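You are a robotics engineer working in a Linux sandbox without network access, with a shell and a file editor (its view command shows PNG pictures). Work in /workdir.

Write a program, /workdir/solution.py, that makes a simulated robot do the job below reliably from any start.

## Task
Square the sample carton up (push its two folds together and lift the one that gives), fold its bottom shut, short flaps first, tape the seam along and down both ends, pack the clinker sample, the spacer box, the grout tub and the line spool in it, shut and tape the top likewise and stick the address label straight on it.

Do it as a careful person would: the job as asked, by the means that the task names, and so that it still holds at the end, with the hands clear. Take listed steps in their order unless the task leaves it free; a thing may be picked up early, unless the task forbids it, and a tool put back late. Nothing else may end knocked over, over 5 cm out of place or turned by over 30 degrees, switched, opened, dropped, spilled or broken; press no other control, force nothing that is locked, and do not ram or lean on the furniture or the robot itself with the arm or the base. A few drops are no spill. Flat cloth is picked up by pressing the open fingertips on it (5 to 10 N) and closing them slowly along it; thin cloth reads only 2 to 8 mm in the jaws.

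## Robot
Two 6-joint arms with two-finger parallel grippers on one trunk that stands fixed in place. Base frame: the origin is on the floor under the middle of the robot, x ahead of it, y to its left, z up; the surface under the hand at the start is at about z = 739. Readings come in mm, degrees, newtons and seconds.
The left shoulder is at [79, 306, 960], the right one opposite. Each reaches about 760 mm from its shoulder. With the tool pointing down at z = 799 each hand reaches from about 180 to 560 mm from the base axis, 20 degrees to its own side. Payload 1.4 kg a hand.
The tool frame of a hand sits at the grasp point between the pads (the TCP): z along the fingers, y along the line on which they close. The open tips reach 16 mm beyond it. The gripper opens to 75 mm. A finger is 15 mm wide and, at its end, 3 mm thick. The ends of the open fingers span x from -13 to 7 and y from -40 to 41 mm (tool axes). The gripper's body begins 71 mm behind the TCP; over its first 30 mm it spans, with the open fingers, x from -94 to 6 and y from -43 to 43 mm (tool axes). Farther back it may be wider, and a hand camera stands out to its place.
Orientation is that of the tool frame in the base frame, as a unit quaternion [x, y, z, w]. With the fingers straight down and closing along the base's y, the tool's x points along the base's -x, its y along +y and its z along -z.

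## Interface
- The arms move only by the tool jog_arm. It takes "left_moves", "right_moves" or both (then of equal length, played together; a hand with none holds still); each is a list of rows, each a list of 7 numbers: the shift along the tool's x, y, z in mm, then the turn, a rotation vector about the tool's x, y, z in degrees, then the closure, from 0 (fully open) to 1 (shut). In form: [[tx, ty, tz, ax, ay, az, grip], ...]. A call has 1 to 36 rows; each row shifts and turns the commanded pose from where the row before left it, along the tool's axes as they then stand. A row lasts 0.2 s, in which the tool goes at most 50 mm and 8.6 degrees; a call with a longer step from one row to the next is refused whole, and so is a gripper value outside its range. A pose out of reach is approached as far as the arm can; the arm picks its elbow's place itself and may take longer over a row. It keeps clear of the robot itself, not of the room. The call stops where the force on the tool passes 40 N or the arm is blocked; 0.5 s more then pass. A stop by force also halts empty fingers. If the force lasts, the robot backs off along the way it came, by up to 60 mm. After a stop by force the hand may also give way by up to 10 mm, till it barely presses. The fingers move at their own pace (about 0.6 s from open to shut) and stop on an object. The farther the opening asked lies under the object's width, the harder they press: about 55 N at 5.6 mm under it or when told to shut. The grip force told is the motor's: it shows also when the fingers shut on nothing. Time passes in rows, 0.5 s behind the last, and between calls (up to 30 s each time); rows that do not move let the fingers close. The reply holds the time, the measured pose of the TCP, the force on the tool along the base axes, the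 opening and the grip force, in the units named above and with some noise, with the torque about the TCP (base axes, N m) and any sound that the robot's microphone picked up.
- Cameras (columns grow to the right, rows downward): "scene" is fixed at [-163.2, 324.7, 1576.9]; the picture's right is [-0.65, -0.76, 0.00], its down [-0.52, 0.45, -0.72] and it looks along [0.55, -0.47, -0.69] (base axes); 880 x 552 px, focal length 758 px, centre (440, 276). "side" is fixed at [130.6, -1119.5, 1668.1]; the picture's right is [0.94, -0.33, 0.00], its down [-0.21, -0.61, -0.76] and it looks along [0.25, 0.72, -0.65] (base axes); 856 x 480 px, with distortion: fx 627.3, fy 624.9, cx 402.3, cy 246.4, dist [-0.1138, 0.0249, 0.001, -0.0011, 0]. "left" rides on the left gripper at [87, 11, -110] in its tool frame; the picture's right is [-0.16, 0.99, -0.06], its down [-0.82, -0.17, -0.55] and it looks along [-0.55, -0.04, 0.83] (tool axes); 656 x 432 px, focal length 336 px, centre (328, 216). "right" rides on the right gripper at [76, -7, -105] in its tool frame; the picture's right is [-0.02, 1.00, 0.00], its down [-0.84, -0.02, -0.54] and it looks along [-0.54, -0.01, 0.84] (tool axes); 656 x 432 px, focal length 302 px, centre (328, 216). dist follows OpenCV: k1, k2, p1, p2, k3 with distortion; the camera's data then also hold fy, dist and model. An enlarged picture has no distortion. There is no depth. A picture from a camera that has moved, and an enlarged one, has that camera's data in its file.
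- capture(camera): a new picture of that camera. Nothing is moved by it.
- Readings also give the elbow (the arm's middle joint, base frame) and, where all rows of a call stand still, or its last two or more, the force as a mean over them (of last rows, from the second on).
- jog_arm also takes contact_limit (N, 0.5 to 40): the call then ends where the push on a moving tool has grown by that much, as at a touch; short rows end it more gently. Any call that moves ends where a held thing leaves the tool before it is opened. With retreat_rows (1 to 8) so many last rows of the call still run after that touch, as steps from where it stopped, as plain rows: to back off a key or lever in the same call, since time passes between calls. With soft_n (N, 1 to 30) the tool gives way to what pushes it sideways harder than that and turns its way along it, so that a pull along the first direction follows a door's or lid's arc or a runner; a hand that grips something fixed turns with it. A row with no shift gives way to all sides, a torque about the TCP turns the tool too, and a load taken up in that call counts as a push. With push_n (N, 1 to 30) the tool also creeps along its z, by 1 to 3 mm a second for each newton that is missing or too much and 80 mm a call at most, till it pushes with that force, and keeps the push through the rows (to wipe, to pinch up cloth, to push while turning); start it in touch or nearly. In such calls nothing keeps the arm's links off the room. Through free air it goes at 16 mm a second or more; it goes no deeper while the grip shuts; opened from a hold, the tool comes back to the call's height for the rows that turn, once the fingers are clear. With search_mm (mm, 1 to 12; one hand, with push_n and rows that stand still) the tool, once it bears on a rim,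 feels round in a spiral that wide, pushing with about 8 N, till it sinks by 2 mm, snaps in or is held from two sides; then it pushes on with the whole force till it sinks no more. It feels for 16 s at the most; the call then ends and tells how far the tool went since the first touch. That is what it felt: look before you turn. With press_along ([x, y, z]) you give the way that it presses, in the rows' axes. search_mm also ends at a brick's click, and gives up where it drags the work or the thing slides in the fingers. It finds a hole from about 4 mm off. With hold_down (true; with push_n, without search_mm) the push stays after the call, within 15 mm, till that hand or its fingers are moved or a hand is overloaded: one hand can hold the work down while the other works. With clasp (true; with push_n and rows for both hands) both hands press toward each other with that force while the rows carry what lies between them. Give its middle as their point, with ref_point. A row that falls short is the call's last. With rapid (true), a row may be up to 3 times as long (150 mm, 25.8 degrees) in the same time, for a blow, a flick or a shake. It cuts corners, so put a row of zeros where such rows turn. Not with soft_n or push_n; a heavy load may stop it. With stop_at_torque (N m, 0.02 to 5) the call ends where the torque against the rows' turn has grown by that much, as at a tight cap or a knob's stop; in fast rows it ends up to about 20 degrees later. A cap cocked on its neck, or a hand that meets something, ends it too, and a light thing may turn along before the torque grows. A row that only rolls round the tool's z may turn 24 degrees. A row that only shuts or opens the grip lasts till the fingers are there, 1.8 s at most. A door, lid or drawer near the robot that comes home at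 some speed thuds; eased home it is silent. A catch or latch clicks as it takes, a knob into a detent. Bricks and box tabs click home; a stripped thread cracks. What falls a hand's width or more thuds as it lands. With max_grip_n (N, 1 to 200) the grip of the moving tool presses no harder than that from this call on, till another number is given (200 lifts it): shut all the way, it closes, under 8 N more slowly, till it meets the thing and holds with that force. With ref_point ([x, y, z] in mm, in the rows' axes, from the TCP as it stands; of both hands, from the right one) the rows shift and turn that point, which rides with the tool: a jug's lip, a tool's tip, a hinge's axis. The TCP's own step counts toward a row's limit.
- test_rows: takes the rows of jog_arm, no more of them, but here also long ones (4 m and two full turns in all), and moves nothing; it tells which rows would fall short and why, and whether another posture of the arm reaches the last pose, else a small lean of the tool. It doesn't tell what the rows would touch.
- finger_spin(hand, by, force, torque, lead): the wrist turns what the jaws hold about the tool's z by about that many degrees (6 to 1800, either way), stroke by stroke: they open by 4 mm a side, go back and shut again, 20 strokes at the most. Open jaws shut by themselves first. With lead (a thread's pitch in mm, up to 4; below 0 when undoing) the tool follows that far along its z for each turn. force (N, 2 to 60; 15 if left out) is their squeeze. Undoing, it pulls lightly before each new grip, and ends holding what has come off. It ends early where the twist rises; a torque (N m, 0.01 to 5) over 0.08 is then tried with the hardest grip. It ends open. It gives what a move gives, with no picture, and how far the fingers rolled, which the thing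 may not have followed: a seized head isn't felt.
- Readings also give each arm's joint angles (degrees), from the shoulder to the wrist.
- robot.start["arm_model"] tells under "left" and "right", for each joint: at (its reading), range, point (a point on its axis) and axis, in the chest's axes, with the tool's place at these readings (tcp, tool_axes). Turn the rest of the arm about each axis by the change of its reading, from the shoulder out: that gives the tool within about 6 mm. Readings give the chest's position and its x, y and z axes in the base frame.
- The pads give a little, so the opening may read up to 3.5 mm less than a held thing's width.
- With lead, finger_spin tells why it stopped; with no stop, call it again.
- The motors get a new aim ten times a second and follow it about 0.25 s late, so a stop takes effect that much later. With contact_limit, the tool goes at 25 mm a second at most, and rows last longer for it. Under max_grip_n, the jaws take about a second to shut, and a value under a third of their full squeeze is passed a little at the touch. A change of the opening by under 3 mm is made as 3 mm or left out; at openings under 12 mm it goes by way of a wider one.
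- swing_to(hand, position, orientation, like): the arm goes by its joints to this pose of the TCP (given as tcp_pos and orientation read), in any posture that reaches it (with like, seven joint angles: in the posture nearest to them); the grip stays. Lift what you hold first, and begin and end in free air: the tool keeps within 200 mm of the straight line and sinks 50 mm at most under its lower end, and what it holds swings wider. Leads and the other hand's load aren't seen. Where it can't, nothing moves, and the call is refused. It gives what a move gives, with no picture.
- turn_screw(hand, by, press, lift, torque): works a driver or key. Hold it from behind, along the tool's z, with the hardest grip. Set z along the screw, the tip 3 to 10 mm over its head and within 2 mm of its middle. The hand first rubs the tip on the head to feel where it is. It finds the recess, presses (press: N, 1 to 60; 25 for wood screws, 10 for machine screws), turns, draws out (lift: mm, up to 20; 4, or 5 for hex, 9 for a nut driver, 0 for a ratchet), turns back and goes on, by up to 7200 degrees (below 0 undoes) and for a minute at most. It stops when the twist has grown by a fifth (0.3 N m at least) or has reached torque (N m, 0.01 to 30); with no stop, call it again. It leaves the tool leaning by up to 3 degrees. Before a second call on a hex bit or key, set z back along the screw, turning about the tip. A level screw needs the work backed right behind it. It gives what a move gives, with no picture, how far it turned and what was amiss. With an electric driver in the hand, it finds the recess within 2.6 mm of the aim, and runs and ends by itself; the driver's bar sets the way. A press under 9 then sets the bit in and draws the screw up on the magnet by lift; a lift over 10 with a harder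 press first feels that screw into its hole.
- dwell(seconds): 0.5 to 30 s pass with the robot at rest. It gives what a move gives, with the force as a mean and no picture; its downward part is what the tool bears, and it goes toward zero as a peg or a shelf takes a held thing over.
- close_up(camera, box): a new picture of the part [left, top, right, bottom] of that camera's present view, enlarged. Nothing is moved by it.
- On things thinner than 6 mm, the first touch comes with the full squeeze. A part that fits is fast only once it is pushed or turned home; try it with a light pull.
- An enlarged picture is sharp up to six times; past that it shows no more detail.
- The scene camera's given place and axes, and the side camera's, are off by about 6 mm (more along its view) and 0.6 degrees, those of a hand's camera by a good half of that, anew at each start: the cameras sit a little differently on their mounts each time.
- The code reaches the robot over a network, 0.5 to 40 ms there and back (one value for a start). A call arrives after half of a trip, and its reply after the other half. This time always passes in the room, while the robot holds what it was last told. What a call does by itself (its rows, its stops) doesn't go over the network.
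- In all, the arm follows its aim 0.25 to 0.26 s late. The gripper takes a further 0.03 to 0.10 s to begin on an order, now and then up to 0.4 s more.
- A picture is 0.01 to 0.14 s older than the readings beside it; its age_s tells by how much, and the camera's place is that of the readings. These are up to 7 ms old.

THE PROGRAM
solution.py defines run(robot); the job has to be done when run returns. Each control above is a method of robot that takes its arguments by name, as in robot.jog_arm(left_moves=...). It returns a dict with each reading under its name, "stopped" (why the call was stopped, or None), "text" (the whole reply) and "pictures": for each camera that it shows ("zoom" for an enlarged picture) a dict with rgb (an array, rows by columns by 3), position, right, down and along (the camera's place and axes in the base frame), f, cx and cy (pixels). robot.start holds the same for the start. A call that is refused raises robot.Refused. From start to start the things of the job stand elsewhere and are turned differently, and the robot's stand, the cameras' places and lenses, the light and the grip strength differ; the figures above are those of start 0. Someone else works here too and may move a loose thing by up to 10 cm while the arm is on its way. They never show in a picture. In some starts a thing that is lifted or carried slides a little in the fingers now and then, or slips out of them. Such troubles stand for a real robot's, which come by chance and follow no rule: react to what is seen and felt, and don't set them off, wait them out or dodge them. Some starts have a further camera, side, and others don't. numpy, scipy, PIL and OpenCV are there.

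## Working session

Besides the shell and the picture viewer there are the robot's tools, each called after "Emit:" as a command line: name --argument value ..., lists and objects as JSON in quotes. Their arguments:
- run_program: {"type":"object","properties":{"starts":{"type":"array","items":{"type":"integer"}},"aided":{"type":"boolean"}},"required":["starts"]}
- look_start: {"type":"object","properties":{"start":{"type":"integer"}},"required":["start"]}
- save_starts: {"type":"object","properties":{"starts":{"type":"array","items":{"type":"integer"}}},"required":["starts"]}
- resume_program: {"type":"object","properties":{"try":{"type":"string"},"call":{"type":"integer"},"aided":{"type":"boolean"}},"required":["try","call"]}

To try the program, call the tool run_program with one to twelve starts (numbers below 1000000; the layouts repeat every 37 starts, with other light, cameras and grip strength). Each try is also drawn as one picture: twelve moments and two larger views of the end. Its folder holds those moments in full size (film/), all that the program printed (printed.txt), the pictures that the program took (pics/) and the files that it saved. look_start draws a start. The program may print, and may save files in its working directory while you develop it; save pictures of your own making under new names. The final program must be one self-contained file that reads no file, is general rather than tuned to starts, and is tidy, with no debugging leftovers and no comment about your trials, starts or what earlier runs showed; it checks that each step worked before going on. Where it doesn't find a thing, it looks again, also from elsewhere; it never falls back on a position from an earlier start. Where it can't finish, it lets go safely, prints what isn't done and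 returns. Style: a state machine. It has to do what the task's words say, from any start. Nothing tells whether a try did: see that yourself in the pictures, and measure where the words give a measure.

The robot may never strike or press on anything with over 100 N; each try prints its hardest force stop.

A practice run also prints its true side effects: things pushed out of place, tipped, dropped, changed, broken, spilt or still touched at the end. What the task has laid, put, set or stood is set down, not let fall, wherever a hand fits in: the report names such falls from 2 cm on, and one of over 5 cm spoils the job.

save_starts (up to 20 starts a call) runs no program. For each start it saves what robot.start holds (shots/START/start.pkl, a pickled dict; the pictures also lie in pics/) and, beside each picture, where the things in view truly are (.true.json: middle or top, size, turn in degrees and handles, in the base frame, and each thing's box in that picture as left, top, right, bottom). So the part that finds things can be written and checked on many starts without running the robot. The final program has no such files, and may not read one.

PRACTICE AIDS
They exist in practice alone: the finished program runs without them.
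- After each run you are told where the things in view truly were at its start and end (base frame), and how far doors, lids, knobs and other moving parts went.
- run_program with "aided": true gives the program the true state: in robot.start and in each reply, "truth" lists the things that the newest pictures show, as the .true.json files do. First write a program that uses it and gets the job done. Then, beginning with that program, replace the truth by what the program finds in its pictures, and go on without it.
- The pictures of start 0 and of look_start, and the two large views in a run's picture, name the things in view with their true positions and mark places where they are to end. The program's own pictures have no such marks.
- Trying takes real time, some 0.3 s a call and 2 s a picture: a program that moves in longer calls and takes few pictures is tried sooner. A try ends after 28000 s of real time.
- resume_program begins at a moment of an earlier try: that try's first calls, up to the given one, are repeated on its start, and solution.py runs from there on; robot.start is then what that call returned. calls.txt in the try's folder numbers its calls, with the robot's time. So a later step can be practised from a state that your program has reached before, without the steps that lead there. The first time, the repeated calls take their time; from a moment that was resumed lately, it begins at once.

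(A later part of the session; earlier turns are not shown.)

Emit:
run_program --starts '[22,23,24,25,29,32,33,35,36,15,13,30]' --aided true

```text
start 22: the program ran to its end; ended at 403 s after 413 calls; force stops 0; side effects: none; picture: runs/094_start22/film.png
truly, at the start (base frame, mm): sample carton middle [459.0, -255.0, 737.0], turned -131.0 degrees; clinker sample middle [288.0, 45.0, 747.0], turned 85.0 degrees; sample carton inside top [426.0, -225.0, 818.0], turned -131.0 degrees; spacer box middle [364.0, 7.0, 753.0], turned -84.0 degrees; grout tub middle [398.0, 148.0, 754.0], turned 155.0 degrees; line spool middle [261.0, 175.0, 752.0], turned -116.0 degrees; address label middle [494.0, 32.0, 810.0], turned -112.0 degrees; sample carton front bottom flap middle [390.0, -195.0, 737.0], turned to 0.0 degrees (shut 90.0, open 0.0); sample carton left bottom flap middle [413.0, -175.0, 743.0], turned to 0.0 degrees (shut 90.0, open 0.0); sample carton back bottom flap middle [285.0, -316.0, 746.0], turned to 0.0 degrees (shut 90.0, open 0.0); sample carton left wall middle [479.0, -232.0, 743.0], turned to 2.0 degrees (shut 90.0, open 0.0); sample carton right bottom flap middle [269.0, -341.0, 739.0], turned to -0.0 degrees (shut 90.0, open 0.0); sample carton back wall middle [354.0, -375.0, 746.0], turned to 178.0 degrees (shut 90.0, open 0.0); sample carton right wall middle [335.0, -398.0, 739.0], turned to 2.0 degrees (shut 90.0, open 0.0); sample carton left top flap middle [545.0, -289.0, 743.0], turned to 0.0 degrees (shut 90.0, open 0.0); sample carton front top flap middle [528.0, -315.0, 737.0], turned to 0.0 degrees (shut 90.0, open 0.0)
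truly, at the end (base frame, mm): sample carton middle [501.0, -212.0, 737.0], turned -120.0 degrees; clinker sample middle [288.0, 45.0, 747.0], turned 85.0 degrees; sample carton inside top [462.0, -190.0, 818.0], turned -120.0 degrees; spacer box middle [364.0, 7.0, 753.0], turned -84.0 degrees; grout tub middle [398.0, 148.0, 754.0], turned 155.0 degrees; line spool middle [261.0, 175.0, 752.0], turned -116.0 degrees; address label middle [494.0, 32.0, 810.0], turned -112.0 degrees; sample carton right bottom flap middle [333.0, -325.0, 772.0], turned to -0.1 degrees (shut 90.0, open 0.0); sample carton back bottom flap middle [349.0, -289.0, 812.0], turned to 0.1 degrees (shut 90.0, open 0.0); sample carton right wall middle [408.0, -370.0, 772.0], turned to 26.4 degrees (shut 90.0, open 0.0); sample carton back wall middle [428.0, -336.0, 812.0], turned to 153.6 degrees (shut 90.0, open 0.0); crayon pack middle [445.0, 266.0, 746.0], turned 14.0 degrees; sample carton right top flap middle [484.0, -414.0, 772.0], turned to -0.1 degrees (shut 90.0, open 0.0); red tape gun middle [416.0, -650.0, 764.0], turned -2.0 degrees; sample carton back top flap middle [507.0, -382.0, 812.0], turned to 0.1 degrees (shut 90.0, open 0.0); spare tape roll middle [449.0, -775.0, 759.0], turned -89.0 degrees
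truly, parts that move: sample carton front bottom flap turns from 90 (shut) to 0 (open) degrees: 0 at the start, 0 to 0.2 on the way, 0.2 at the end; sample carton left bottom flap turns from 90 (shut) to 0 (open) degrees: 0 at the start, 0 to 0.4 on the way, 0.3 at the end; sample carton back bottom flap turns from 90 (shut) to 0 (open) degrees: 0 at the start, 0 to 0.1 on the way, 0.1 at the end; sample carton left wall turns from 90 (shut) to 0 (open) degrees: 2 at the start, 2 to 86 on the way, 26.4 at the end; sample carton right bottom flap turns from 90 (shut) to 0 (open) degrees: -0 at the start, -0.1 to -0 on the way, -0.1 at the end; sample carton back wall turns from 90 (shut) to 0 (open) degrees: 178 at the start, 94 to 178 on the way, 153.6 at the end; sample carton right wall turns from 90 (shut) to 0 (open) degrees: 2 at the start, 2 to 86 on the way, 26.4 at the end; sample carton left top flap turns from 90 (shut) to 0 (open) degrees: 0 at the start, 0 to 0 on the way, 0 at the end

start 23: the program ran to its end; ended at 2017 s after 1656 calls; force stops 0; side effects: none; picture: runs/094_start23/film.png
truly, at the start (base frame, mm): sample carton middle [434.0, -96.0, 751.0], turned -84.0 degrees; clinker sample middle [366.0, 97.0, 761.0], turned 67.0 degrees; sample carton inside top [390.0, -100.0, 832.0], turned -84.0 degrees; spacer box middle [455.0, 182.0, 767.0], turned -148.0 degrees; grout tub middle [386.0, 288.0, 767.0], turned 45.0 degrees; line spool middle [625.0, 12.0, 767.0], turned -45.0 degrees; address label middle [585.0, 139.0, 824.0], turned -85.0 degrees; sample carton left bottom flap middle [344.0, -75.0, 757.0], turned to 0.0 degrees (shut 90.0, open 0.0); sample carton front bottom flap middle [343.0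, -105.0, 751.0], turned to 0.0 degrees (shut 90.0, open 0.0); sample carton left wall middle [431.0, -66.0, 757.0], turned to 2.0 degrees (shut 90.0, open 0.0); sample carton back bottom flap middle [359.0, -264.0, 760.0], turned to 0.0 degrees (shut 90.0, open 0.0); sample carton left top flap middle [518.0, -58.0, 757.0], turned to 0.0 degrees (shut 90.0, open 0.0); sample carton back wall middle [450.0, -255.0, 760.0], turned to 178.0 degrees (shut 90.0, open 0.0); sample carton front top flap middle [525.0, -87.0, 751.0], turned to 0.0 degrees (shut 90.0, open 0.0); sample carton right bottom flap middle [366.0, -294.0, 753.0], turned to -0.0 degrees (shut 90.0, open 0.0); sample carton right wall middle [453.0, -285.0, 753.0], turned to 2.0 degrees (shut 90.0, open 0.0)
truly, at the end (base frame, mm): sample carton middle [571.0, -161.0, 801.0], turned -54.0 degrees; clinker sample middle [468.0, -208.0, 768.0], turned 124.0 degrees; sample carton inside top [505.0, -210.0, 757.0], turned -54.0 degrees; spacer box middle [537.0, -195.0, 773.0], turned 125.0 degrees; grout tub middle [536.0, -274.0, 775.0], turned -42.0 degrees; line spool middle [493.0, -125.0, 774.0], turned 77.0 degrees; address label middle [472.0, -230.0, 854.0], turned -143.0 degrees; crayon pack middle [520.0, 355.0, 759.0], turned 13.0 degrees; sample carton back wall middle [435.0, -253.0, 801.0], turned to 87.8 degrees (shut 90.0, open 0.0); red tape gun middle [523.0, -521.0, 778.0], turned 63.0 degrees; sample carton back top flap middle [468.0, -229.0, 852.0], turned to 90.2 degrees (shut 90.0, open 0.0); sample carton right top flap middle [546.0, -264.0, 848.0], turned to 89.9 degrees (shut 90.0, open 0.0); sample carton back bottom flap middle [468.0, -229.0, 751.0], turned to 90.0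 degrees (shut 90.0, open 0.0); sample carton right wall middle [569.0, -298.0, 801.0], turned to 92.2 degrees (shut 90.0, open 0.0); sample carton left top flap middle [460.0, -151.0, 848.0], turned to 89.9 degrees (shut 90.0, open 0.0); spare tape roll middle [574.0, -690.0, 772.0], turned 95.0 degrees
truly, parts that move: sample carton left bottom flap turns from 90 (shut) to 0 (open) degrees: 0 at the start, -0.8 to 127.4 on the way, 89.7 at the end; sample carton front bottom flap turns from 90 (shut) to 0 (open) degrees: 0 at the start, -21.1 to 90.3 on the way, 90 at the end; sample carton left wall turns from 90 (shut) to 0 (open) degrees: 2 at the start, 2 to 135 on the way, 92.2 at the end; sample carton back bottom flap turns from 90 (shut) to 0 (open) degrees: 0 at the start, -20.6 to 90.3 on the way, 90 at the end; sample carton left top flap turns from 90 (shut) to 0 (open) degrees: 0 at the start, 0 to 121 on the way, 89.9 at the end; sample carton back wall turns from 90 (shut) to 0 (open) degrees: 178 at the start, 45 to 178 on the way, 87.8 at the end; sample carton front top flap turns from 90 (shut) to 0 (open) degrees: 0 at the start, -20.5 to 90.3 on the way, 90.2 at the end; sample carton right bottom flap turns from 90 (shut) to 0 (open) degrees: -0 at the start, -0.2 to 126.2 on the way, 89.7 at the end

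start 24: the program ran to its end; ended at 2264 s after 1824 calls; force stops 0; side effects: none; picture: runs/094_start24/film.png
truly, at the start (base frame, mm): sample carton middle [484.0, -286.0, 749.0], turned -76.0 degrees; clinker sample middle [445.0, -102.0, 759.0], turned -145.0 degrees; sample carton inside top [441.0, -297.0, 831.0], turned -76.0 degrees; spacer box middle [577.0, -12.0, 764.0], turned -16.0 degrees; grout tub middle [637.0, 54.0, 767.0], turned 133.0 degrees; line spool middle [471.0, 38.0, 764.0], turned -10.0 degrees; address label middle [689.0, -52.0, 822.0], turned -90.0 degrees; sample carton left bottom flap middle [392.0, -279.0, 756.0], turned to 0.0 degrees (shut 90.0, open 0.0); sample carton front bottom flap middle [395.0, -309.0, 749.0], turned to 0.0 degrees (shut 90.0, open 0.0); sample carton left wall middle [476.0, -257.0, 756.0], turned to 2.0 degrees (shut 90.0, open 0.0); sample carton back bottom flap middle [434.0, -464.0, 758.0], turned to 0.0 degrees (shut 90.0, open 0.0); sample carton right bottom flap middle [446.0, -492.0, 752.0], turned to -0.0 degrees (shut 90.0, open 0.0); sample carton left top flap middle [561.0, -236.0, 756.0], turned to 0.0 degrees (shut 90.0, open 0.0); sample carton back wall middle [523.0, -441.0, 758.0], turned to 178.0 degrees (shut 90.0, open 0.0); sample carton front top flap middle [572.0, -264.0, 749.0], turned to 0.0 degrees (shut 90.0, open 0.0); sample carton right wall middle [530.0, -471.0, 752.0], turned to 2.0 degrees (shut 90.0, open 0.0)
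truly, at the end (base frame, mm): sample carton middle [552.0, -156.0, 800.0], turned -54.0 degrees; clinker sample middle [446.0, -193.0, 766.0], turned -56.0 degrees; sample carton inside top [486.0, -203.0, 755.0], turned -54.0 degrees; spacer box middle [516.0, -178.0, 771.0], turned -54.0 degrees; grout tub middle [512.0, -263.0, 774.0], turned 64.0 degrees; line spool middle [471.0, -115.0, 772.0], turned 115.0 degrees; address label middle [450.0, -221.0, 852.0], turned -145.0 degrees; sample carton back wall middle [416.0, -246.0, 800.0], turned to 87.8 degrees (shut 90.0, open 0.0); sample carton back top flap middle [449.0, -222.0, 850.0], turned to 90.2 degrees (shut 90.0, open 0.0); sample carton right top flap middle [527.0, -258.0, 846.0], turned to 89.9 degrees (shut 90.0, open 0.0); sample carton back bottom flap middle [449.0, -222.0, 749.0], turned to 90.0 degrees (shut 90.0, open 0.0); sample carton right wall middle [549.0, -292.0, 800.0], turned to 92.2 degrees (shut 90.0, open 0.0); sample carton left top flap middle [441.0, -144.0, 846.0], turned to 89.9 degrees (shut 90.0, open 0.0)
truly, parts that move: sample carton left bottom flap turns from 90 (shut) to 0 (open) degrees: 0 at the start, -0.4 to 128.5 on the way, 89.7 at the end; sample carton front bottom flap turns from 90 (shut) to 0 (open) degrees: 0 at the start, -21.5 to 90.3 on the way, 90 at the end; sample carton left wall turns from 90 (shut) to 0 (open) degrees: 2 at the start, 2 to 135 on the way, 92.2 at the end; sample carton back bottom flap turns from 90 (shut) to 0 (open) degrees: 0 at the start, -21 to 90.3 on the way, 90 at the end; sample carton right bottom flap turns from 90 (shut) to 0 (open) degrees: -0 at the start, -0.5 to 126.2 on the way, 89.7 at the end; sample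 carton left top flap turns from 90 (shut) to 0 (open) degrees: 0 at the start, 0 to 124.4 on the way, 89.9 at the end; sample carton back wall turns from 90 (shut) to 0 (open) degrees: 178 at the start, 45 to 178 on the way, 87.8 at the end; sample carton front top flap turns from 90 (shut) to 0 (open) degrees: 0 at the start, -20.8 to 90.3 on the way, 90.2 at the end

start 25: the program ran to its end; ended at 1970 s after 1541 calls; force stops 0; side effects: none; picture: runs/094_start25/film.png
truly, at the start (base frame, mm): sample carton middle [423.0, -55.0, 737.0], turned -79.0 degrees; clinker sample middle [263.0, 152.0, 748.0], turned 60.0 degrees; sample carton inside top [379.0, -64.0, 819.0], turned -79.0 degrees; spacer box middle [350.0, 330.0, 753.0], turned 122.0 degrees; grout tub middle [431.0, 251.0, 755.0], turned 27.0 degrees; line spool middle [434.0, 102.0, 754.0], turned 155.0 degrees; address label middle [530.0, 189.0, 811.0], turned -85.0 degrees; sample carton left bottom flap middle [332.0, -42.0, 744.0], turned to 0.0 degrees (shut 90.0, open 0.0); sample carton front bottom flap middle [334.0, -73.0, 737.0], turned to 0.0 degrees (shut 90.0, open 0.0); sample carton left wall middle [417.0, -26.0, 744.0], turned to 2.0 degrees (shut 90.0, open 0.0); sample carton back bottom flap middle [364.0, -230.0, 747.0], turned to 0.0 degrees (shut 90.0, open 0.0); sample carton back wall middle [454.0, -212.0, 747.0], turned to 178.0 degrees (shut 90.0, open 0.0); sample carton right bottom flap middle [374.0, -258.0, 740.0], turned to -0.0 degrees (shut 90.0, open 0.0); sample carton left top flap middle [503.0, -9.0, 744.0], turned to 0.0 degrees (shut 90.0, open 0.0); sample carton right wall middle [460.0, -242.0, 740.0], turned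 to 2.0 degrees (shut 90.0, open 0.0); sample carton front top flap middle [513.0, -38.0, 737.0], turned to 0.0 degrees (shut 90.0, open 0.0)
truly, at the end (base frame, mm): sample carton middle [567.0, -157.0, 788.0], turned -55.0 degrees; clinker sample middle [459.0, -195.0, 755.0], turned 120.0 degrees; sample carton inside top [500.0, -204.0, 743.0], turned -55.0 degrees; spacer box middle [529.0, -184.0, 760.0], turned -56.0 degrees; grout tub middle [530.0, -262.0, 762.0], turned -72.0 degrees; line spool middle [489.0, -114.0, 761.0], turned -113.0 degrees; address label middle [465.0, -224.0, 840.0], turned -145.0 degrees; crayon pack middle [465.0, 399.0, 746.0], turned 24.0 degrees; red tape gun middle [486.0, -481.0, 764.0], turned 36.0 degrees; sample carton back wall middle [429.0, -245.0, 788.0], turned to 87.7 degrees (shut 90.0, open 0.0); spare tape roll middle [511.0, -640.0, 760.0], turned -85.0 degrees; sample carton back top flap middle [462.0, -222.0, 838.0], turned to 90.2 degrees (shut 90.0, open 0.0); label feeder middle [556.0, 191.0, 773.0], turned -85.0 degrees; sample carton back bottom flap middle [462.0, -222.0, 737.0], turned to 90.0 degrees (shut 90.0, open 0.0); sample carton right wall middle [562.0, -293.0, 788.0], turned to 92.3 degrees (shut 90.0, open 0.0); sample carton left top flap middle [456.0, -144.0, 835.0], turned to 89.9 degrees (shut 90.0, open 0.0)
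truly, parts that move: sample carton left bottom flap turns from 90 (shut) to 0 (open) degrees: 0 at the start, 0 to 128.4 on the way, 89.7 at the end; sample carton front bottom flap turns from 90 (shut) to 0 (open) degrees: 0 at the start, -21 to 90.3 on the way, 90 at the end; sample carton left wall turns from 90 (shut) to 0 (open) degrees: 2 at the start, 2 to 135 on the way, 92.3 at the end; sample carton back bottom flap turns from 90 (shut) to 0 (open) degrees: 0 at the start, -20.5 to 90.3 on the way, 90 at the end; sample carton back wall turns from 90 (shut) to 0 (open) degrees: 178 at the start, 45 to 178 on the way, 87.7 at the end; sample carton right bottom flap turns from 90 (shut) to 0 (open) degrees: -0 at the start, -0.1 to 124.9 on the way, 89.7 at the end; sample carton left top flap turns from 90 (shut) to 0 (open) degrees: 0 at the start, -2.7 to 121.3 on the way, 89.9 at the end; sample carton right wall turns from 90 (shut) to 0 (open) degrees: 2 at the start, 2 to 135 on the way, 92.3 at the end

start 29: the program ran to its end; ended at 1970 s after 1655 calls; force stops 0; side effects: none; picture: runs/094_start29/film.png
truly, at the start (base frame, mm): sample carton middle [526.0, -323.0, 746.0], turned -90.0 degrees; clinker sample middle [348.0, -51.0, 757.0], turned 56.0 degrees; sample carton inside top [481.0, -323.0, 828.0], turned -90.0 degrees; spacer box middle [411.0, 182.0, 761.0], turned -59.0 degrees; grout tub middle [347.0, 77.0, 764.0], turned 61.0 degrees; line spool middle [509.0, -154.0, 763.0], turned 28.0 degrees; address label middle [607.0, -3.0, 819.0], turned -87.0 degrees; sample carton left bottom flap middle [438.0, -293.0, 753.0], turned to 0.0 degrees (shut 90.0, open 0.0); sample carton front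 bottom flap middle [434.0, -324.0, 746.0], turned to 0.0 degrees (shut 90.0, open 0.0); sample carton back bottom flap middle [435.0, -483.0, 755.0], turned to 0.0 degrees (shut 90.0, open 0.0); sample carton left wall middle [526.0, -293.0, 753.0], turned to 2.0 degrees (shut 90.0, open 0.0); sample carton right bottom flap middle [439.0, -514.0, 749.0], turned to -0.0 degrees (shut 90.0, open 0.0); sample carton back wall middle [526.0, -483.0, 755.0], turned to 178.0 degrees (shut 90.0, open 0.0); crayon pack middle [537.0, 200.0, 755.0], turned -17.0 degrees; sample carton right wall middle [526.0, -513.0, 749.0], turned to 2.0 degrees (shut 90.0, open 0.0); sample carton left top flap middle [613.0, -293.0, 753.0], turned to 0.0 degrees (shut 90.0, open 0.0)
truly, at the end (base frame, mm): sample carton middle [535.0, -186.0, 796.0], turned -56.0 degrees; clinker sample middle [431.0, -226.0, 765.0], turned 120.0 degrees; sample carton inside top [467.0, -231.0, 752.0], turned -56.0 degrees; spacer box middle [500.0, -210.0, 768.0], turned 125.0 degrees; grout tub middle [496.0, -296.0, 771.0], turned -72.0 degrees; line spool middle [457.0, -146.0, 770.0], turned 90.0 degrees; address label middle [429.0, -249.0, 849.0], turned -146.0 degrees; sample carton back wall middle [395.0, -271.0, 796.0], turned to 87.7 degrees (shut 90.0, open 0.0); sample carton back top flap middle [429.0, -249.0, 847.0], turned to 90.2 degrees (shut 90.0, open 0.0); sample carton right top flap middle [506.0, -287.0, 843.0], turned to 89.9 degrees (shut 90.0, open 0.0); crayon pack middle [537.0, 200.0, 755.0], turned -17.0 degrees; sample carton back bottom flap middle [429.0, -249.0, 746.0], turned to 90.0 degrees (shut 90.0, open 0.0); sample carton right wall middle [527.0, -322.0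, 796.0], turned to 92.3 degrees (shut 90.0, open 0.0); sample carton left top flap middle [424.0, -170.0, 843.0], turned to 89.9 degrees (shut 90.0, open 0.0); sample carton front top flap middle [501.0, -209.0, 847.0], turned to 90.2 degrees (shut 90.0, open 0.0); red tape gun middle [524.0, -688.0, 773.0], turned -11.0 degrees
truly, parts that move: sample carton left bottom flap turns from 90 (shut) to 0 (open) degrees: 0 at the start, 0 to 129.5 on the way, 89.7 at the end; sample carton front bottom flap turns from 90 (shut) to 0 (open) degrees: 0 at the start, -21.4 to 90.3 on the way, 90 at the end; sample carton back bottom flap turns from 90 (shut) to 0 (open) degrees: 0 at the start, -20.4 to 90.3 on the way, 90 at the end; sample carton left wall turns from 90 (shut) to 0 (open) degrees: 2 at the start, 2 to 135 on the way, 92.3 at the end; sample carton right bottom flap turns from 90 (shut) to 0 (open) degrees: -0 at the start, -1.1 to 127.1 on the way, 89.7 at the end; sample carton back wall turns from 90 (shut) to 0 (open) degrees: 178 at the start, 45 to 178 on the way, 87.7 at the end; sample carton right wall turns from 90 (shut) to 0 (open) degrees: 2 at the start, 2 to 135 on the way, 92.3 at the end; sample carton left top flap turns from 90 (shut) to 0 (open) degrees: 0 at the start, -0.8 to 125.3 on the way, 89.9 at the end

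start 32: the program ran to its end; ended at 2136 s after 1750 calls; force stops 0; side effects: none; picture: runs/094_start32/film.png
truly, at the start (base frame, mm): sample carton middle [450.0, -191.0, 741.0], turned -96.0 degrees; clinker sample middle [369.0, 13.0, 752.0], turned -165.0 degrees; sample carton inside top [405.0, -186.0, 823.0], turned -96.0 degrees; spacer box middle [525.0, 123.0, 756.0], turned -16.0 degrees; grout tub middle [411.0, 122.0, 760.0], turned -85.0 degrees; line spool middle [313.0, 164.0, 759.0], turned 63.0 degrees; address label middle [553.0, 7.0, 815.0], turned -84.0 degrees; sample carton left bottom flap middle [366.0, -151.0, 748.0], turned to 0.0 degrees (shut 90.0, open 0.0); sample carton front bottom flap middle [359.0, -180.0, 741.0], turned to 0.0 degrees (shut 90.0, open 0.0); sample carton left wall middle [453.0, -161.0, 748.0], turned to 2.0 degrees (shut 90.0, open 0.0); sample carton back bottom flap middle [341.0, -339.0, 751.0], turned to 0.0 degrees (shut 90.0, open 0.0); sample carton right bottom flap middle [342.0, -370.0, 744.0], turned to -0.0 degrees (shut 90.0, open 0.0); sample carton back wall middle [432.0, -349.0, 751.0], turned to 178.0 degrees (shut 90.0, open 0.0); crayon pack middle [474.0, 253.0, 751.0], turned 0.0 degrees; sample carton left top flap middle [540.0, -170.0, 748.0], turned to 0.0 degrees (shut 90.0, open 0.0); sample carton front top flap middle [541.0, -201.0, 741.0], turned to 0.0 degrees (shut 90.0, open 0.0)
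truly, at the end (base frame, mm): sample carton middle [535.0, -185.0, 792.0], turned -56.0 degrees; clinker sample middle [428.0, -219.0, 759.0], turned 119.0 degrees; sample carton inside top [467.0, -230.0, 747.0], turned -56.0 degrees; spacer box middle [499.0, -208.0, 764.0], turned -56.0 degrees; grout tub middle [491.0, -293.0, 767.0], turned -143.0 degrees; line spool middle [454.0, -143.0, 766.0], turned 21.0 degrees; address label middle [432.0, -247.0, 845.0], turned -146.0 degrees; crayon pack middle [474.0, 253.0, 751.0], turned 0.0 degrees; sample carton back wall middle [395.0, -270.0, 792.0], turned to 87.8 degrees (shut 90.0, open 0.0); sample carton back top flap middle [429.0, -247.0, 842.0], turned to 90.2 degrees (shut 90.0, open 0.0); sample carton right top flap middle [506.0, -286.0, 839.0], turned to 89.9 degrees (shut 90.0, open 0.0); sample carton back bottom flap middle [429.0, -247.0, 741.0], turned to 90.0 degrees (shut 90.0, open 0.0); sample carton right wall middle [527.0, -320.0, 792.0], turned to 92.2 degrees (shut 90.0, open 0.0); red tape gun middle [532.0, -574.0, 768.0], turned 31.0 degrees; sample carton left top flap middle [424.0, -169.0, 839.0], turned to 89.9 degrees (shut 90.0, open 0.0); sample carton front top flap middle [501.0, -207.0, 842.0], turned to 90.2 degrees (shut 90.0, open 0.0)
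truly, parts that move: sample carton left bottom flap turns from 90 (shut) to 0 (open) degrees: 0 at the start, 0 to 127.4 on the way, 89.7 at the end; sample carton front bottom flap turns from 90 (shut) to 0 (open) degrees: 0 at the start, -22 to 90.3 on the way, 90 at the end; sample carton left wall turns from 90 (shut) to 0 (open) degrees: 2 at the start, 2 to 135 on the way, 92.2 at the end; sample carton back bottom flap turns from 90 (shut) to 0 (open) degrees: 0 at the start, -20.4 to 90.3 on the way, 90 at the end; sample carton right bottom flap turns from 90 (shut) to 0 (open) degrees: -0 at the start, -0 to 126.7 on the way, 89.7 at the end; sample carton back wall turns from 90 (shut) to 0 (open) degrees: 178 at the start, 45 to 178 on the way, 87.8 at the end; sample carton left top flap turns from 90 (shut) to 0 (open) degrees: 0 at the start, -1.5 to 124.4 on the way, 89.9 at the end; sample carton front top flap turns from 90 (shut) to 0 (open) degrees: 0 at the start, -20.6 to 90.3 on the way, 90.2 at the end

start 33: the program ran to its end; ended at 569 s after 554 calls; force stops 0; side effects: none; picture: runs/094_start33/film.png
truly, at the start (base frame, mm): sample carton middle [384.0, -266.0, 743.0], turned -85.0 degrees; clinker sample middle [293.0, -31.0, 754.0], turned -95.0 degrees; sample carton inside top [340.0, -270.0, 824.0], turned -85.0 degrees; spacer box middle [371.0, -79.0, 758.0], turned -123.0 degrees; grout tub middle [390.0, 83.0, 759.0], turned -136.0 degrees; line spool middle [314.0, 75.0, 760.0], turned -179.0 degrees; address label middle [530.0, -57.0, 816.0], turned -80.0 degrees; sample carton front bottom flap middle [293.0, -274.0, 743.0], turned to 0.0 degrees (shut 90.0, open 0.0); sample carton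 left bottom flap middle [294.0, -244.0, 749.0], turned to 0.0 degrees (shut 90.0, open 0.0); sample carton back bottom flap middle [307.0, -434.0, 752.0], turned to 0.0 degrees (shut 90.0, open 0.0); sample carton left wall middle [381.0, -236.0, 749.0], turned to 2.0 degrees (shut 90.0, open 0.0); sample carton back wall middle [398.0, -425.0, 752.0], turned to 178.0 degrees (shut 90.0, open 0.0); sample carton left top flap middle [468.0, -228.0, 749.0], turned to 0.0 degrees (shut 90.0, open 0.0); sample carton front top flap middle [475.0, -258.0, 743.0], turned to 0.0 degrees (shut 90.0, open 0.0); sample carton back top flap middle [489.0, -417.0, 752.0], turned to 0.0 degrees (shut 90.0, open 0.0); crayon pack middle [509.0, 177.0, 752.0], turned -12.0 degrees
truly, at the end (base frame, mm): sample carton middle [323.0, -318.0, 743.0], turned -68.0 degrees; clinker sample middle [304.0, -12.0, 754.0], turned -151.0 degrees; sample carton inside top [281.0, -334.0, 824.0], turned -68.0 degrees; spacer box middle [471.0, 44.0, 758.0], turned 60.0 degrees; grout tub middle [390.0, 83.0, 759.0], turned -136.0 degrees; line spool middle [314.0, 75.0, 760.0], turned -179.0 degrees; address label middle [530.0, -57.0, 816.0], turned -80.0 degrees; sample carton back bottom flap middle [245.0, -370.0, 905.0], turned to -0.2 degrees (shut 90.0, open 0.0); sample carton right bottom flap middle [286.0, -463.0, 823.0], turned to -0.4 degrees (shut 90.0, open 0.0); sample carton back wall middle [330.0, -336.0, 905.0], turned to 97.2 degrees (shut 90.0, open 0.0); sample carton right wall middle [368.0, -431.0, 824.0], turned to 82.8 degrees (shut 90.0, open 0.0); sample carton front bottom flap middle [238.0, -351.0, 743.0], turned to 0.7 degrees (shut 90.0, open 0.0);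 sample carton left bottom flap middle [204.0, -255.0, 824.0], turned to 0.5 degrees (shut 90.0, open 0.0); sample carton back top flap middle [415.0, -303.0, 905.0], turned to -0.5 degrees (shut 90.0, open 0.0); sample carton right top flap middle [449.0, -399.0, 823.0], turned to -0.0 degrees (shut 90.0, open 0.0); sample carton left wall middle [286.0, -223.0, 824.0], turned to 82.8 degrees (shut 90.0, open 0.0)
truly, parts that move: sample carton front bottom flap turns from 90 (shut) to 0 (open) degrees: 0 at the start, 0 to 1.9 on the way, 0.7 at the end; sample carton left bottom flap turns from 90 (shut) to 0 (open) degrees: 0 at the start, 0 to 0.5 on the way, 0.5 at the end; sample carton back bottom flap turns from 90 (shut) to 0 (open) degrees: 0 at the start, -13.7 to 0 on the way, -0.2 at the end; sample carton left wall turns from 90 (shut) to 0 (open) degrees: 2 at the start, 2 to 135 on the way, 82.8 at the end; sample carton back wall turns from 90 (shut) to 0 (open) degrees: 178 at the start, 45 to 178 on the way, 97.2 at the end; sample carton left top flap turns from 90 (shut) to 0 (open) degrees: 0 at the start, 0 to 12.3 on the way, 1.3 at the end; sample carton front top flap turns from 90 (shut) to 0 (open) degrees: 0 at the start, 0 to 0.1 on the way, 0.1 at the end; sample carton back top flap turns from 90 (shut) to 0 (open) degrees: 0 at the start, -7.6 to 0 on the way, -0.5 at the end

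start 35: the program ran to its end; ended at 2085 s after 1689 calls; force stops 0; side effects: none; picture: runs/094_start35/film.png
truly, at the start (base frame, mm): sample carton middle [397.0, -108.0, 746.0], turned -84.0 degrees; clinker sample middle [309.0, 151.0, 756.0], turned 9.0 degrees; sample carton inside top [352.0, -113.0, 828.0], turned -84.0 degrees; spacer box middle [418.0, 105.0, 760.0], turned -89.0 degrees; grout tub middle [296.0, 76.0, 762.0], turned 74.0 degrees; line spool middle [286.0, 245.0, 762.0], turned -99.0 degrees; address label middle [562.0, 129.0, 819.0], turned -90.0 degrees; sample carton left bottom flap middle [307.0, -87.0, 753.0], turned to 0.0 degrees (shut 90.0, open 0.0); sample carton front bottom flap middle [306.0, -117.0, 746.0], turned to 0.0 degrees (shut 90.0, open 0.0); sample carton left wall middle [394.0, -78.0, 753.0], turned to 2.0 degrees (shut 90.0, open 0.0); sample carton back bottom flap middle [322.0, -277.0, 755.0], turned to 0.0 degrees (shut 90.0, open 0.0); sample carton left top flap middle [481.0, -70.0, 753.0], turned to 0.0 degrees (shut 90.0, open 0.0); sample carton front top flap middle [488.0, -99.0, 746.0], turned to 0.0 degrees (shut 90.0, open 0.0); sample carton back wall middle [413.0, -267.0, 755.0], turned to 178.0 degrees (shut 90.0, open 0.0); sample carton right bottom flap middle [329.0, -306.0, 749.0], turned to -0.0 degrees (shut 90.0, open 0.0); sample carton right wall middle [416.0, -298.0, 749.0], turned to 2.0 degrees (shut 90.0, open 0.0)
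truly, at the end (base frame, mm): sample carton middle [543.0, -182.0, 796.0], turned -56.0 degrees; clinker sample middle [435.0, -218.0, 763.0], turned 123.0 degrees; sample carton inside top [475.0, -228.0, 752.0], turned -56.0 degrees; spacer box middle [505.0, -203.0, 767.0], turned -56.0 degrees; grout tub middle [504.0, -291.0, 769.0], turned -108.0 degrees; line spool middle [462.0, -138.0, 770.0], turned 23.0 degrees; address label middle [439.0, -247.0, 849.0], turned -146.0 degrees; red tape gun middle [454.0, -545.0, 773.0], turned 53.0 degrees; crayon pack middle [496.0, 340.0, 754.0], turned 11.0 degrees; sample carton back wall middle [404.0, -269.0, 796.0], turned to 87.8 degrees (shut 90.0, open 0.0); sample carton back top flap middle [437.0, -246.0, 847.0], turned to 90.2 degrees (shut 90.0, open 0.0); spare tape roll middle [471.0, -695.0, 769.0], turned -90.0 degrees; sample carton right top flap middle [515.0, -283.0, 843.0], turned to 89.9 degrees (shut 90.0, open 0.0); sample carton back bottom flap middle [437.0, -246.0, 746.0], turned to 90.0 degrees (shut 90.0, open 0.0); sample carton right wall middle [536.0, -318.0, 796.0], turned to 92.2 degrees (shut 90.0, open 0.0); sample carton left top flap middle [432.0, -167.0, 843.0], turned to 89.9 degrees (shut 90.0, open 0.0)
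truly, parts that move: sample carton left bottom flap turns from 90 (shut) to 0 (open) degrees: 0 at the start, 0 to 126.6 on the way, 89.7 at the end; sample carton front bottom flap turns from 90 (shut) to 0 (open) degrees: 0 at the start, -21.3 to 90.3 on the way, 90 at the end; sample carton left wall turns from 90 (shut) to 0 (open) degrees: 2 at the start, 2 to 135 on the way, 92.2 at the end; sample carton back bottom flap turns from 90 (shut) to 0 (open) degrees: 0 at the start, -20.7 to 90.3 on the way, 90 at the end; sample carton left top flap turns from 90 (shut) to 0 (open) degrees: 0 at the start, -2.6 to 121 on the way, 89.9 at the end; sample carton front top flap turns from 90 (shut) to 0 (open) degrees: 0 at the start, -20.6 to 90.3 on the way, 90.2 at the end; sample carton back wall turns from 90 (shut) to 0 (open) degrees: 178 at the start, 45 to 178 on the way, 87.8 at the end; sample carton right bottom flap turns from 90 (shut) to 0 (open) degrees: -0 at the start, -1.4 to 125.7 on the way, 89.7 at the end

start 36: the program ran to its end; ended at 1894 s after 1545 calls; force stops 0; side effects: none; picture: runs/094_start36/film.png
truly, at the start (base frame, mm): sample carton middle [454.0, -229.0, 736.0], turned -87.0 degrees; clinker sample middle [391.0, 38.0, 746.0], turned -137.0 degrees; sample carton inside top [409.0, -232.0, 818.0], turned -87.0 degrees; spacer box middle [485.0, 0.0, 751.0], turned -88.0 degrees; grout tub middle [397.0, 191.0, 752.0], turned 133.0 degrees; line spool middle [513.0, 118.0, 753.0], turned 117.0 degrees; address label middle [609.0, 68.0, 809.0], turned -99.0 degrees; sample carton left bottom flap middle [365.0, -204.0, 743.0], turned to 0.0 degrees (shut 90.0, open 0.0); sample carton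 front bottom flap middle [363.0, -234.0, 736.0], turned to 0.0 degrees (shut 90.0, open 0.0); sample carton left wall middle [452.0, -199.0, 743.0], turned to 2.0 degrees (shut 90.0, open 0.0); sample carton back bottom flap middle [372.0, -394.0, 746.0], turned to 0.0 degrees (shut 90.0, open 0.0); sample carton right bottom flap middle [378.0, -424.0, 739.0], turned to -0.0 degrees (shut 90.0, open 0.0); sample carton back wall middle [463.0, -389.0, 746.0], turned to 178.0 degrees (shut 90.0, open 0.0); sample carton left top flap middle [539.0, -194.0, 743.0], turned to 0.0 degrees (shut 90.0, open 0.0); crayon pack middle [551.0, 246.0, 746.0], turned 14.0 degrees; sample carton right wall middle [465.0, -419.0, 739.0], turned to 2.0 degrees (shut 90.0, open 0.0)
truly, at the end (base frame, mm): sample carton middle [546.0, -183.0, 787.0], turned -56.0 degrees; clinker sample middle [440.0, -223.0, 753.0], turned -57.0 degrees; sample carton inside top [478.0, -229.0, 742.0], turned -56.0 degrees; spacer box middle [514.0, -210.0, 758.0], turned 124.0 degrees; grout tub middle [509.0, -295.0, 759.0], turned 78.0 degrees; address label middle [444.0, -248.0, 839.0], turned -146.0 degrees; sample carton back wall middle [408.0, -272.0, 787.0], turned to 88.9 degrees (shut 90.0, open 0.0); sample carton back top flap middle [442.0, -249.0, 837.0], turned to 90.2 degrees (shut 90.0, open 0.0); sample carton right top flap middle [518.0, -286.0, 834.0], turned to 89.9 degrees (shut 90.0, open 0.0); crayon pack middle [551.0, 246.0, 746.0], turned 14.0 degrees; sample carton back bottom flap middle [442.0, -249.0, 736.0], turned to 90.0 degrees (shut 90.0, open 0.0); sample carton right wall middle [539.0, -320.0, 787.0], turned to 91.1 degrees (shut 90.0, open 0.0);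 sample carton left top flap middle [437.0, -169.0, 834.0], turned to 89.9 degrees (shut 90.0, open 0.0); red tape gun middle [540.0, -638.0, 763.0], turned 38.0 degrees; sample carton right bottom flap middle [518.0, -286.0, 740.0], turned to 89.7 degrees (shut 90.0, open 0.0); sample carton front top flap middle [512.0, -206.0, 837.0], turned to 90.2 degrees (shut 90.0, open 0.0)
truly, parts that move: sample carton left bottom flap turns from 90 (shut) to 0 (open) degrees: 0 at the start, 0 to 126.2 on the way, 89.7 at the end; sample carton front bottom flap turns from 90 (shut) to 0 (open) degrees: 0 at the start, -21.5 to 90.3 on the way, 90 at the end; sample carton left wall turns from 90 (shut) to 0 (open) degrees: 2 at the start, 2 to 135 on the way, 91.1 at the end; sample carton back bottom flap turns from 90 (shut) to 0 (open) degrees: 0 at the start, -20.6 to 90.3 on the way, 90 at the end; sample carton right bottom flap turns from 90 (shut) to 0 (open) degrees: -0 at the start, -0.3 to 124.2 on the way, 89.7 at the end; sample carton back wall turns from 90 (shut) to 0 (open) degrees: 178 at the start, 45 to 178 on the way, 88.9 at the end; sample carton left top flap turns from 90 (shut) to 0 (open) degrees: 0 at the start, -1.8 to 120.4 on the way, 89.9 at the end; sample carton right wall turns from 90 (shut) to 0 (open) degrees: 2 at the start, 2 to 135 on the way, 91.1 at the end

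start 15: the program ran to its end; ended at 2130 s after 1702 calls; force stops 0; side effects: parcel spare was pushed out of place; picture: runs/094_start15/film.png
truly, at the start (base frame, mm): sample carton middle [534.0, -186.0, 746.0], turned -82.0 degrees; clinker sample middle [486.0, 136.0, 756.0], turned -152.0 degrees; sample carton inside top [489.0, -192.0, 828.0], turned -82.0 degrees; spacer box middle [386.0, 7.0, 762.0], turned 83.0 degrees; grout tub middle [331.0, 129.0, 765.0], turned 162.0 degrees; line spool middle [351.0, 253.0, 762.0], turned -12.0 degrees; address label middle [569.0, 34.0, 819.0], turned -89.0 degrees; sample carton left bottom flap middle [443.0, -168.0, 753.0], turned to 0.0 degrees (shut 90.0, open 0.0); sample carton front bottom flap middle [443.0, -199.0, 746.0], turned to 0.0 degrees (shut 90.0, open 0.0); sample carton back bottom flap middle [465.0, -357.0, 756.0], turned to 0.0 degrees (shut 90.0, open 0.0); sample carton left wall middle [529.0, -156.0, 753.0], turned to 2.0 degrees (shut 90.0, open 0.0); sample carton right bottom flap middle [473.0, -386.0, 749.0], turned to -0.0 degrees (shut 90.0, open 0.0); crayon pack middle [504.0, 281.0, 755.0], turned -7.0 degrees; sample carton back wall middle [555.0, -345.0, 756.0], turned to 178.0 degrees (shut 90.0, open 0.0); label feeder middle [595.0, 35.0, 782.0], turned -89.0 degrees; sample carton right wall middle [559.0, -375.0, 749.0], turned to 2.0 degrees (shut 90.0, open 0.0)
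truly, at the end (base frame, mm): sample carton middle [553.0, -178.0, 797.0], turned -57.0 degrees; clinker sample middle [446.0, -217.0, 763.0], turned -58.0 degrees; sample carton inside top [484.0, -222.0, 752.0], turned -57.0 degrees; spacer box middle [519.0, -207.0, 769.0], turned 122.0 degrees; grout tub middle [512.0, -289.0, 772.0], turned -15.0 degrees; line spool middle [477.0, -140.0, 769.0], turned 67.0 degrees; address label middle [450.0, -242.0, 850.0], turned -146.0 degrees; crayon pack middle [504.0, 281.0, 755.0], turned -7.0 degrees; sample carton back wall middle [414.0, -266.0, 797.0], turned to 89.7 degrees (shut 90.0, open 0.0); sample carton back top flap middle [448.0, -244.0, 847.0], turned to 90.2 degrees (shut 90.0, open 0.0); red tape gun middle [527.0, -558.0, 773.0], turned 40.0 degrees; sample carton right top flap middle [522.0, -282.0, 844.0], turned to 89.9 degrees (shut 90.0, open 0.0); sample carton back bottom flap middle [448.0, -244.0, 746.0], turned to 90.0 degrees (shut 90.0, open 0.0); sample carton right wall middle [544.0, -316.0, 797.0], turned to 90.3 degrees (shut 90.0, open 0.0); sample carton left top flap middle [445.0, -162.0, 844.0], turned to 89.9 degrees (shut 90.0, open 0.0); sample carton right bottom flap middle [522.0, -282.0, 750.0], turned to 89.7 degrees (shut 90.0, open 0.0)
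truly, parts that move: sample carton left bottom flap turns from 90 (shut) to 0 (open) degrees: 0 at the start, -1.2 to 126 on the way, 89.7 at the end; sample carton front bottom flap turns from 90 (shut) to 0 (open) degrees: 0 at the start, -21.5 to 90.3 on the way, 90 at the end; sample carton back bottom flap turns from 90 (shut) to 0 (open) degrees: 0 at the start, -20.5 to 90.3 on the way, 90 at the end; sample carton left wall turns from 90 (shut) to 0 (open) degrees: 2 at the start, 2 to 135 on the way, 90.3 at the end; sample carton right bottom flap turns from 90 (shut) to 0 (open) degrees: -0 at the start, -0 to 125.8 on the way, 89.7 at the end; sample carton back wall turns from 90 (shut) to 0 (open) degrees: 178 at the start, 45 to 178 on the way, 89.7 at the end; sample carton right wall turns from 90 (shut) to 0 (open) degrees: 2 at the start, 2 to 135 on the way, 90.3 at the end; sample carton right top flap turns from 90 (shut) to 0 (open) degrees: -0 at the start, -0.9 to 118.4 on the way, 89.9 at the end

start 13: the program ran to its end; ended at 1899 s after 1489 calls; force stops 0; side effects: none; picture: runs/094_start13/film.png
truly, at the start (base frame, mm): sample carton middle [433.0, -211.0, 735.0], turned -91.0 degrees; clinker sample middle [396.0, 40.0, 746.0], turned 93.0 degrees; sample carton inside top [388.0, -210.0, 817.0], turned -91.0 degrees; spacer box middle [555.0, 14.0, 752.0], turned 4.0 degrees; grout tub middle [470.0, 186.0, 751.0], turned -150.0 degrees; line spool middle [346.0, 216.0, 753.0], turned -103.0 degrees; address label middle [588.0, 133.0, 809.0], turned -103.0 degrees; sample carton left bottom flap middle [346.0, -179.0, 742.0], turned to 0.0 degrees (shut 90.0, open 0.0); sample carton front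 bottom flap middle [341.0, -209.0, 735.0], turned to 0.0 degrees (shut 90.0, open 0.0); sample carton left wall middle [433.0, -181.0, 742.0], turned to 2.0 degrees (shut 90.0, open 0.0); sample carton back bottom flap middle [338.0, -369.0, 745.0], turned to 0.0 degrees (shut 90.0, open 0.0); sample carton back wall middle [429.0, -371.0, 745.0], turned to 178.0 degrees (shut 90.0, open 0.0); sample carton right bottom flap middle [341.0, -399.0, 738.0], turned to -0.0 degrees (shut 90.0, open 0.0); sample carton left top flap middle [521.0, -183.0, 742.0], turned to 0.0 degrees (shut 90.0, open 0.0); sample carton right wall middle [428.0, -402.0, 738.0], turned to 2.0 degrees (shut 90.0, open 0.0); sample carton front top flap middle [524.0, -213.0, 735.0], turned to 0.0 degrees (shut 90.0, open 0.0)
truly, at the end (base frame, mm): sample carton middle [535.0, -172.0, 786.0], turned -54.0 degrees; clinker sample middle [432.0, -215.0, 753.0], turned 124.0 degrees; sample carton inside top [469.0, -219.0, 741.0], turned -54.0 degrees; spacer box middle [501.0, -199.0, 759.0], turned 125.0 degrees; grout tub middle [498.0, -283.0, 758.0], turned 140.0 degrees; line spool middle [457.0, -135.0, 760.0], turned -23.0 degrees; address label middle [436.0, -238.0, 839.0], turned -144.0 degrees; red tape gun middle [459.0, -544.0, 763.0], turned -19.0 degrees; sample carton back wall middle [400.0, -264.0, 786.0], turned to 88.6 degrees (shut 90.0, open 0.0); sample carton back top flap middle [433.0, -240.0, 837.0], turned to 90.2 degrees (shut 90.0, open 0.0); crayon pack middle [554.0, 296.0, 745.0], turned 9.0 degrees; sample carton right top flap middle [510.0, -275.0, 833.0], turned to 89.9 degrees (shut 90.0, open 0.0); spare tape roll middle [452.0, -729.0, 757.0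], turned -94.0 degrees; sample carton back bottom flap middle [433.0, -240.0, 735.0], turned to 90.0 degrees (shut 90.0, open 0.0); sample carton right wall middle [533.0, -309.0, 786.0], turned to 91.4 degrees (shut 90.0, open 0.0); sample carton left top flap middle [425.0, -161.0, 833.0], turned to 89.9 degrees (shut 90.0, open 0.0)
truly, parts that move: sample carton left bottom flap turns from 90 (shut) to 0 (open) degrees: 0 at the start, 0 to 126.9 on the way, 89.7 at the end; sample carton front bottom flap turns from 90 (shut) to 0 (open) degrees: 0 at the start, -21.2 to 90.3 on the way, 90 at the end; sample carton left wall turns from 90 (shut) to 0 (open) degrees: 2 at the start, 2 to 135 on the way, 91.4 at the end; sample carton back bottom flap turns from 90 (shut) to 0 (open) degrees: 0 at the start, -20.7 to 90.3 on the way, 90 at the end; sample carton back wall turns from 90 (shut) to 0 (open) degrees: 178 at the start, 45 to 178 on the way, 88.6 at the end; sample carton right bottom flap turns from 90 (shut) to 0 (open) degrees: -0 at the start, -0.4 to 125.9 on the way, 89.7 at the end; sample carton left top flap turns from 90 (shut) to 0 (open) degrees: 0 at the start, -1.2 to 120.5 on the way, 89.9 at the end; sample carton right wall turns from 90 (shut) to 0 (open) degrees: 2 at the start, 2 to 135 on the way, 91.4 at the end

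start 30: the program ran to its end; ended at 1969 s after 1594 calls; force stops 0; side effects: none; picture: runs/094_start30/film.png
truly, at the start (base frame, mm): sample carton middle [522.0, -287.0, 741.0], turned -58.0 degrees; clinker sample middle [405.0, -96.0, 751.0], turned -4.0 degrees; sample carton inside top [484.0, -310.0, 823.0], turned -58.0 degrees; spacer box middle [412.0, 156.0, 758.0], turned 4.0 degrees; grout tub middle [441.0, 64.0, 757.0], turned -7.0 degrees; line spool middle [348.0, 4.0, 757.0], turned -35.0 degrees; address label middle [533.0, -7.0, 815.0], turned -98.0 degrees; sample carton left bottom flap middle [431.0, -307.0, 748.0], turned to 0.0 degrees (shut 90.0, open 0.0); sample carton front bottom flap middle [444.0, -335.0, 741.0], turned to 0.0 degrees (shut 90.0, open 0.0); sample carton left wall middle [506.0, -261.0, 748.0], turned to 2.0 degrees (shut 90.0, open 0.0); sample carton left top flap middle [580.0, -215.0, 748.0], turned to 0.0 degrees (shut 90.0, open 0.0); sample carton back bottom flap middle [528.0, -471.0, 751.0], turned to 0.0 degrees (shut 90.0, open 0.0); sample carton front top flap middle [599.0, -239.0, 741.0], turned to 0.0 degrees (shut 90.0, open 0.0); crayon pack middle [573.0, 239.0, 750.0], turned 12.0 degrees; sample carton right bottom flap middle [547.0, -494.0, 744.0], turned to -0.0 degrees (shut 90.0, open 0.0); sample carton back wall middle [606.0, -423.0, 751.0], turned to 178.0 degrees (shut 90.0, open 0.0)
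truly, at the end (base frame, mm): sample carton middle [518.0, -210.0, 792.0], turned -58.0 degrees; clinker sample middle [410.0, -242.0, 758.0], turned -60.0 degrees; sample carton inside top [449.0, -253.0, 747.0], turned -58.0 degrees; spacer box middle [480.0, -232.0, 765.0], turned -58.0 degrees; line spool middle [440.0, -163.0, 764.0], turned 101.0 degrees; address label middle [412.0, -270.0, 844.0], turned -149.0 degrees; sample carton back wall middle [376.0, -291.0, 792.0], turned to 87.8 degrees (shut 90.0, open 0.0); sample carton back top flap middle [410.0, -270.0, 842.0], turned to 90.2 degrees (shut 90.0, open 0.0); sample carton right top flap middle [486.0, -310.0, 839.0], turned to 89.9 degrees (shut 90.0, open 0.0); sample carton back bottom flap middle [410.0, -270.0, 741.0], turned to 90.0 degrees (shut 90.0, open 0.0); sample carton right wall middle [506.0, -345.0, 792.0], turned to 92.2 degrees (shut 90.0, open 0.0); sample carton left top flap middle [408.0, -191.0, 839.0], turned to 89.9 degrees (shut 90.0, open 0.0); sample carton right bottom flap middle [486.0, -310.0, 745.0], turned to 89.7 degrees (shut 90.0, open 0.0); sample carton front top flap middle [483.0, -231.0, 842.0], turned to 90.2 degrees (shut 90.0, open 0.0); sample carton left wall middle [387.0, -156.0, 792.0], turned to 92.2 degrees (shut 90.0, open 0.0); sample carton left bottom flap middle [408.0, -191.0, 745.0], turned to 89.7 degrees (shut 90.0, open 0.0)
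truly, parts that move: sample carton left bottom flap turns from 90 (shut) to 0 (open) degrees: 0 at the start, 0 to 127.5 on the way, 89.7 at the end; sample carton front bottom flap turns from 90 (shut) to 0 (open) degrees: 0 at the start, -21.3 to 90.3 on the way, 90 at the end; sample carton left wall turns from 90 (shut) to 0 (open) degrees: 2 at the start, 2 to 135 on the way, 92.2 at the end; sample carton left top flap turns from 90 (shut) to 0 (open) degrees: 0 at the start, -0.7 to 121.2 on the way, 89.9 at the end; sample carton back bottom flap turns from 90 (shut) to 0 (open) degrees: 0 at the start, -20.3 to 90.3 on the way, 90 at the end; sample carton front top flap turns from 90 (shut) to 0 (open) degrees: 0 at the start, -20.1 to 90.3 on the way, 90.2 at the end; sample carton right bottom flap turns from 90 (shut) to 0 (open) degrees: -0 at the start, -0.1 to 125.8 on the way, 89.7 at the end; sample carton back wall turns from 90 (shut) to 0 (open) degrees: 178 at the start, 45 to 178 on the way, 87.8 at the end
```

```bash
cd /workdir; cp -r src old/src_094; cat > tools/sum.sh <<'E'
#!/bin/bash
# brief of the last run_program call: troubles and checks only
cd /workdir; n=${1:-$(ls runs | tail -1 | cut -d_ -f1)}; for d in runs/${n}_*; do echo "== $d $(grep -c REALIGN $d/log.txt) realigns $(grep '^  label' $d/log.txt | tail -1 | cut -d' ' -f10-)"; grep -E '^  at |Trouble|Not done|>> #|Error|^  [0-9]+ trouble' $d/log.txt | sed 's/Trouble in trying to /! /; s/ trouble .*//' | cut -c1-130 | awk '/^  (at|[0-9])/{printf "%s",$0;next}{print}' | uniq -c -f3 | cut -c7-; done
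E
tools/sum.sh; grep -c . tmp/dry.txt; grep FAIL tmp/dry.txt | cut -c1-250; grep -o '^[0-9]* \|\[[a-z ]*-[0-9]*\]' tmp/dry.txt | tr -d '\n'
```

```text
== runs/094_start13 2 realigns q0.45 true (1 3 -5) yaw 0 tilt 0
1 ! shut and tape the top: injected
== runs/094_start15 1 realigns q0.51 true (-2 2 -4) yaw 0 tilt 0
1   at check_tape  688! shut and tape the bottom: the tape does not lie along the seam and down both ends
1   at tape>take>jog  757! shut and tape the bottom: stopped in row 9 (right hand): the held thing left the tool; the commanded pose is now the measured on
== runs/094_start22 0 realigns 
1   at square  276! square the carton up: a fingertip slid off its fold
6   at draw  298! square the carton up: there is no room to draw the carton
1 Not done: square the carton up; shut and tape the bottom; pack the grout tub; pack the line spool; pack the clinker sample; pack t
== runs/094_start23 5 realigns q0.46 true (-1 1 -5) yaw 0 tilt 0
1 ! shut and tape the top: injected
== runs/094_start24 6 realigns q0.46 true (-2 2 -5) yaw 0 tilt 0
1   at ready_gun>shift_gun>bring>put  432! shut and tape the bottom: something is in the way of the tape gun
1 ! shut and tape the top: injected
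== runs/094_start25 6 realigns q0.37 true (-2 0 -5) yaw 0 tilt 0
1   at square>note_carton  229! square the carton up: injected
== runs/094_start29 3 realigns q0.47 true (-3 3 -5) yaw 0 tilt 0
1   at square>note_carton  321! square the carton up: injected
== runs/094_start30 4 realigns q0.55 true (-2 2 -5) yaw 0 tilt 0
== runs/094_start32 7 realigns q0.39 true (0 2 -4) yaw 0 tilt 0
1   at pack>park>bring>take>jog  1030! pack the spacer box: stopped in row 6 (left hand): the held thing left the tool; the commanded pose is now the measured one
1   at pack>park>bring>put>travel>jog  1080! pack the spacer box: stopped in row 16 (left hand): the held thing left the tool; the commanded pose is now the measured one
1 ! shut and tape the top: injected
== runs/094_start33 0 realigns 
1   at stand>pinch  395! shut and tape the bottom: the fingers did not get the flap
6   at stand>choose  419! shut and tape the bottom: there is no room to stand the carton up
1 Not done: shut and tape the bottom; pack the grout tub; pack the line spool; pack the clinker sample; pack the spacer box; shut an
== runs/094_start35 6 realigns q0.46 true (-3 2 -5) yaw 0 tilt 0
1 ! shut and tape the bottom: injected
== runs/094_start36 3 realigns q0.45 true (-3 1 -5) yaw 0 tilt 0
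1    >> # 979 the right forearm leant on something, up to 4 N 
1 ! shut and tape the top: injected
33
31 n341 48s W1 (-10 14 0) R:sam L:spo sq 0/35/0 0/16/-36 R:gun/0 R:gun/0 R:tub R:spo FAIL pack>park>bring>approach: no hand can get at the clinker sample
0 1 2 3 4 5 6 7 8 9 10 11 12 13 14 15 16 17 18 19 20 21 22 23 24 25 26 27 28 29 30 31 32 
```

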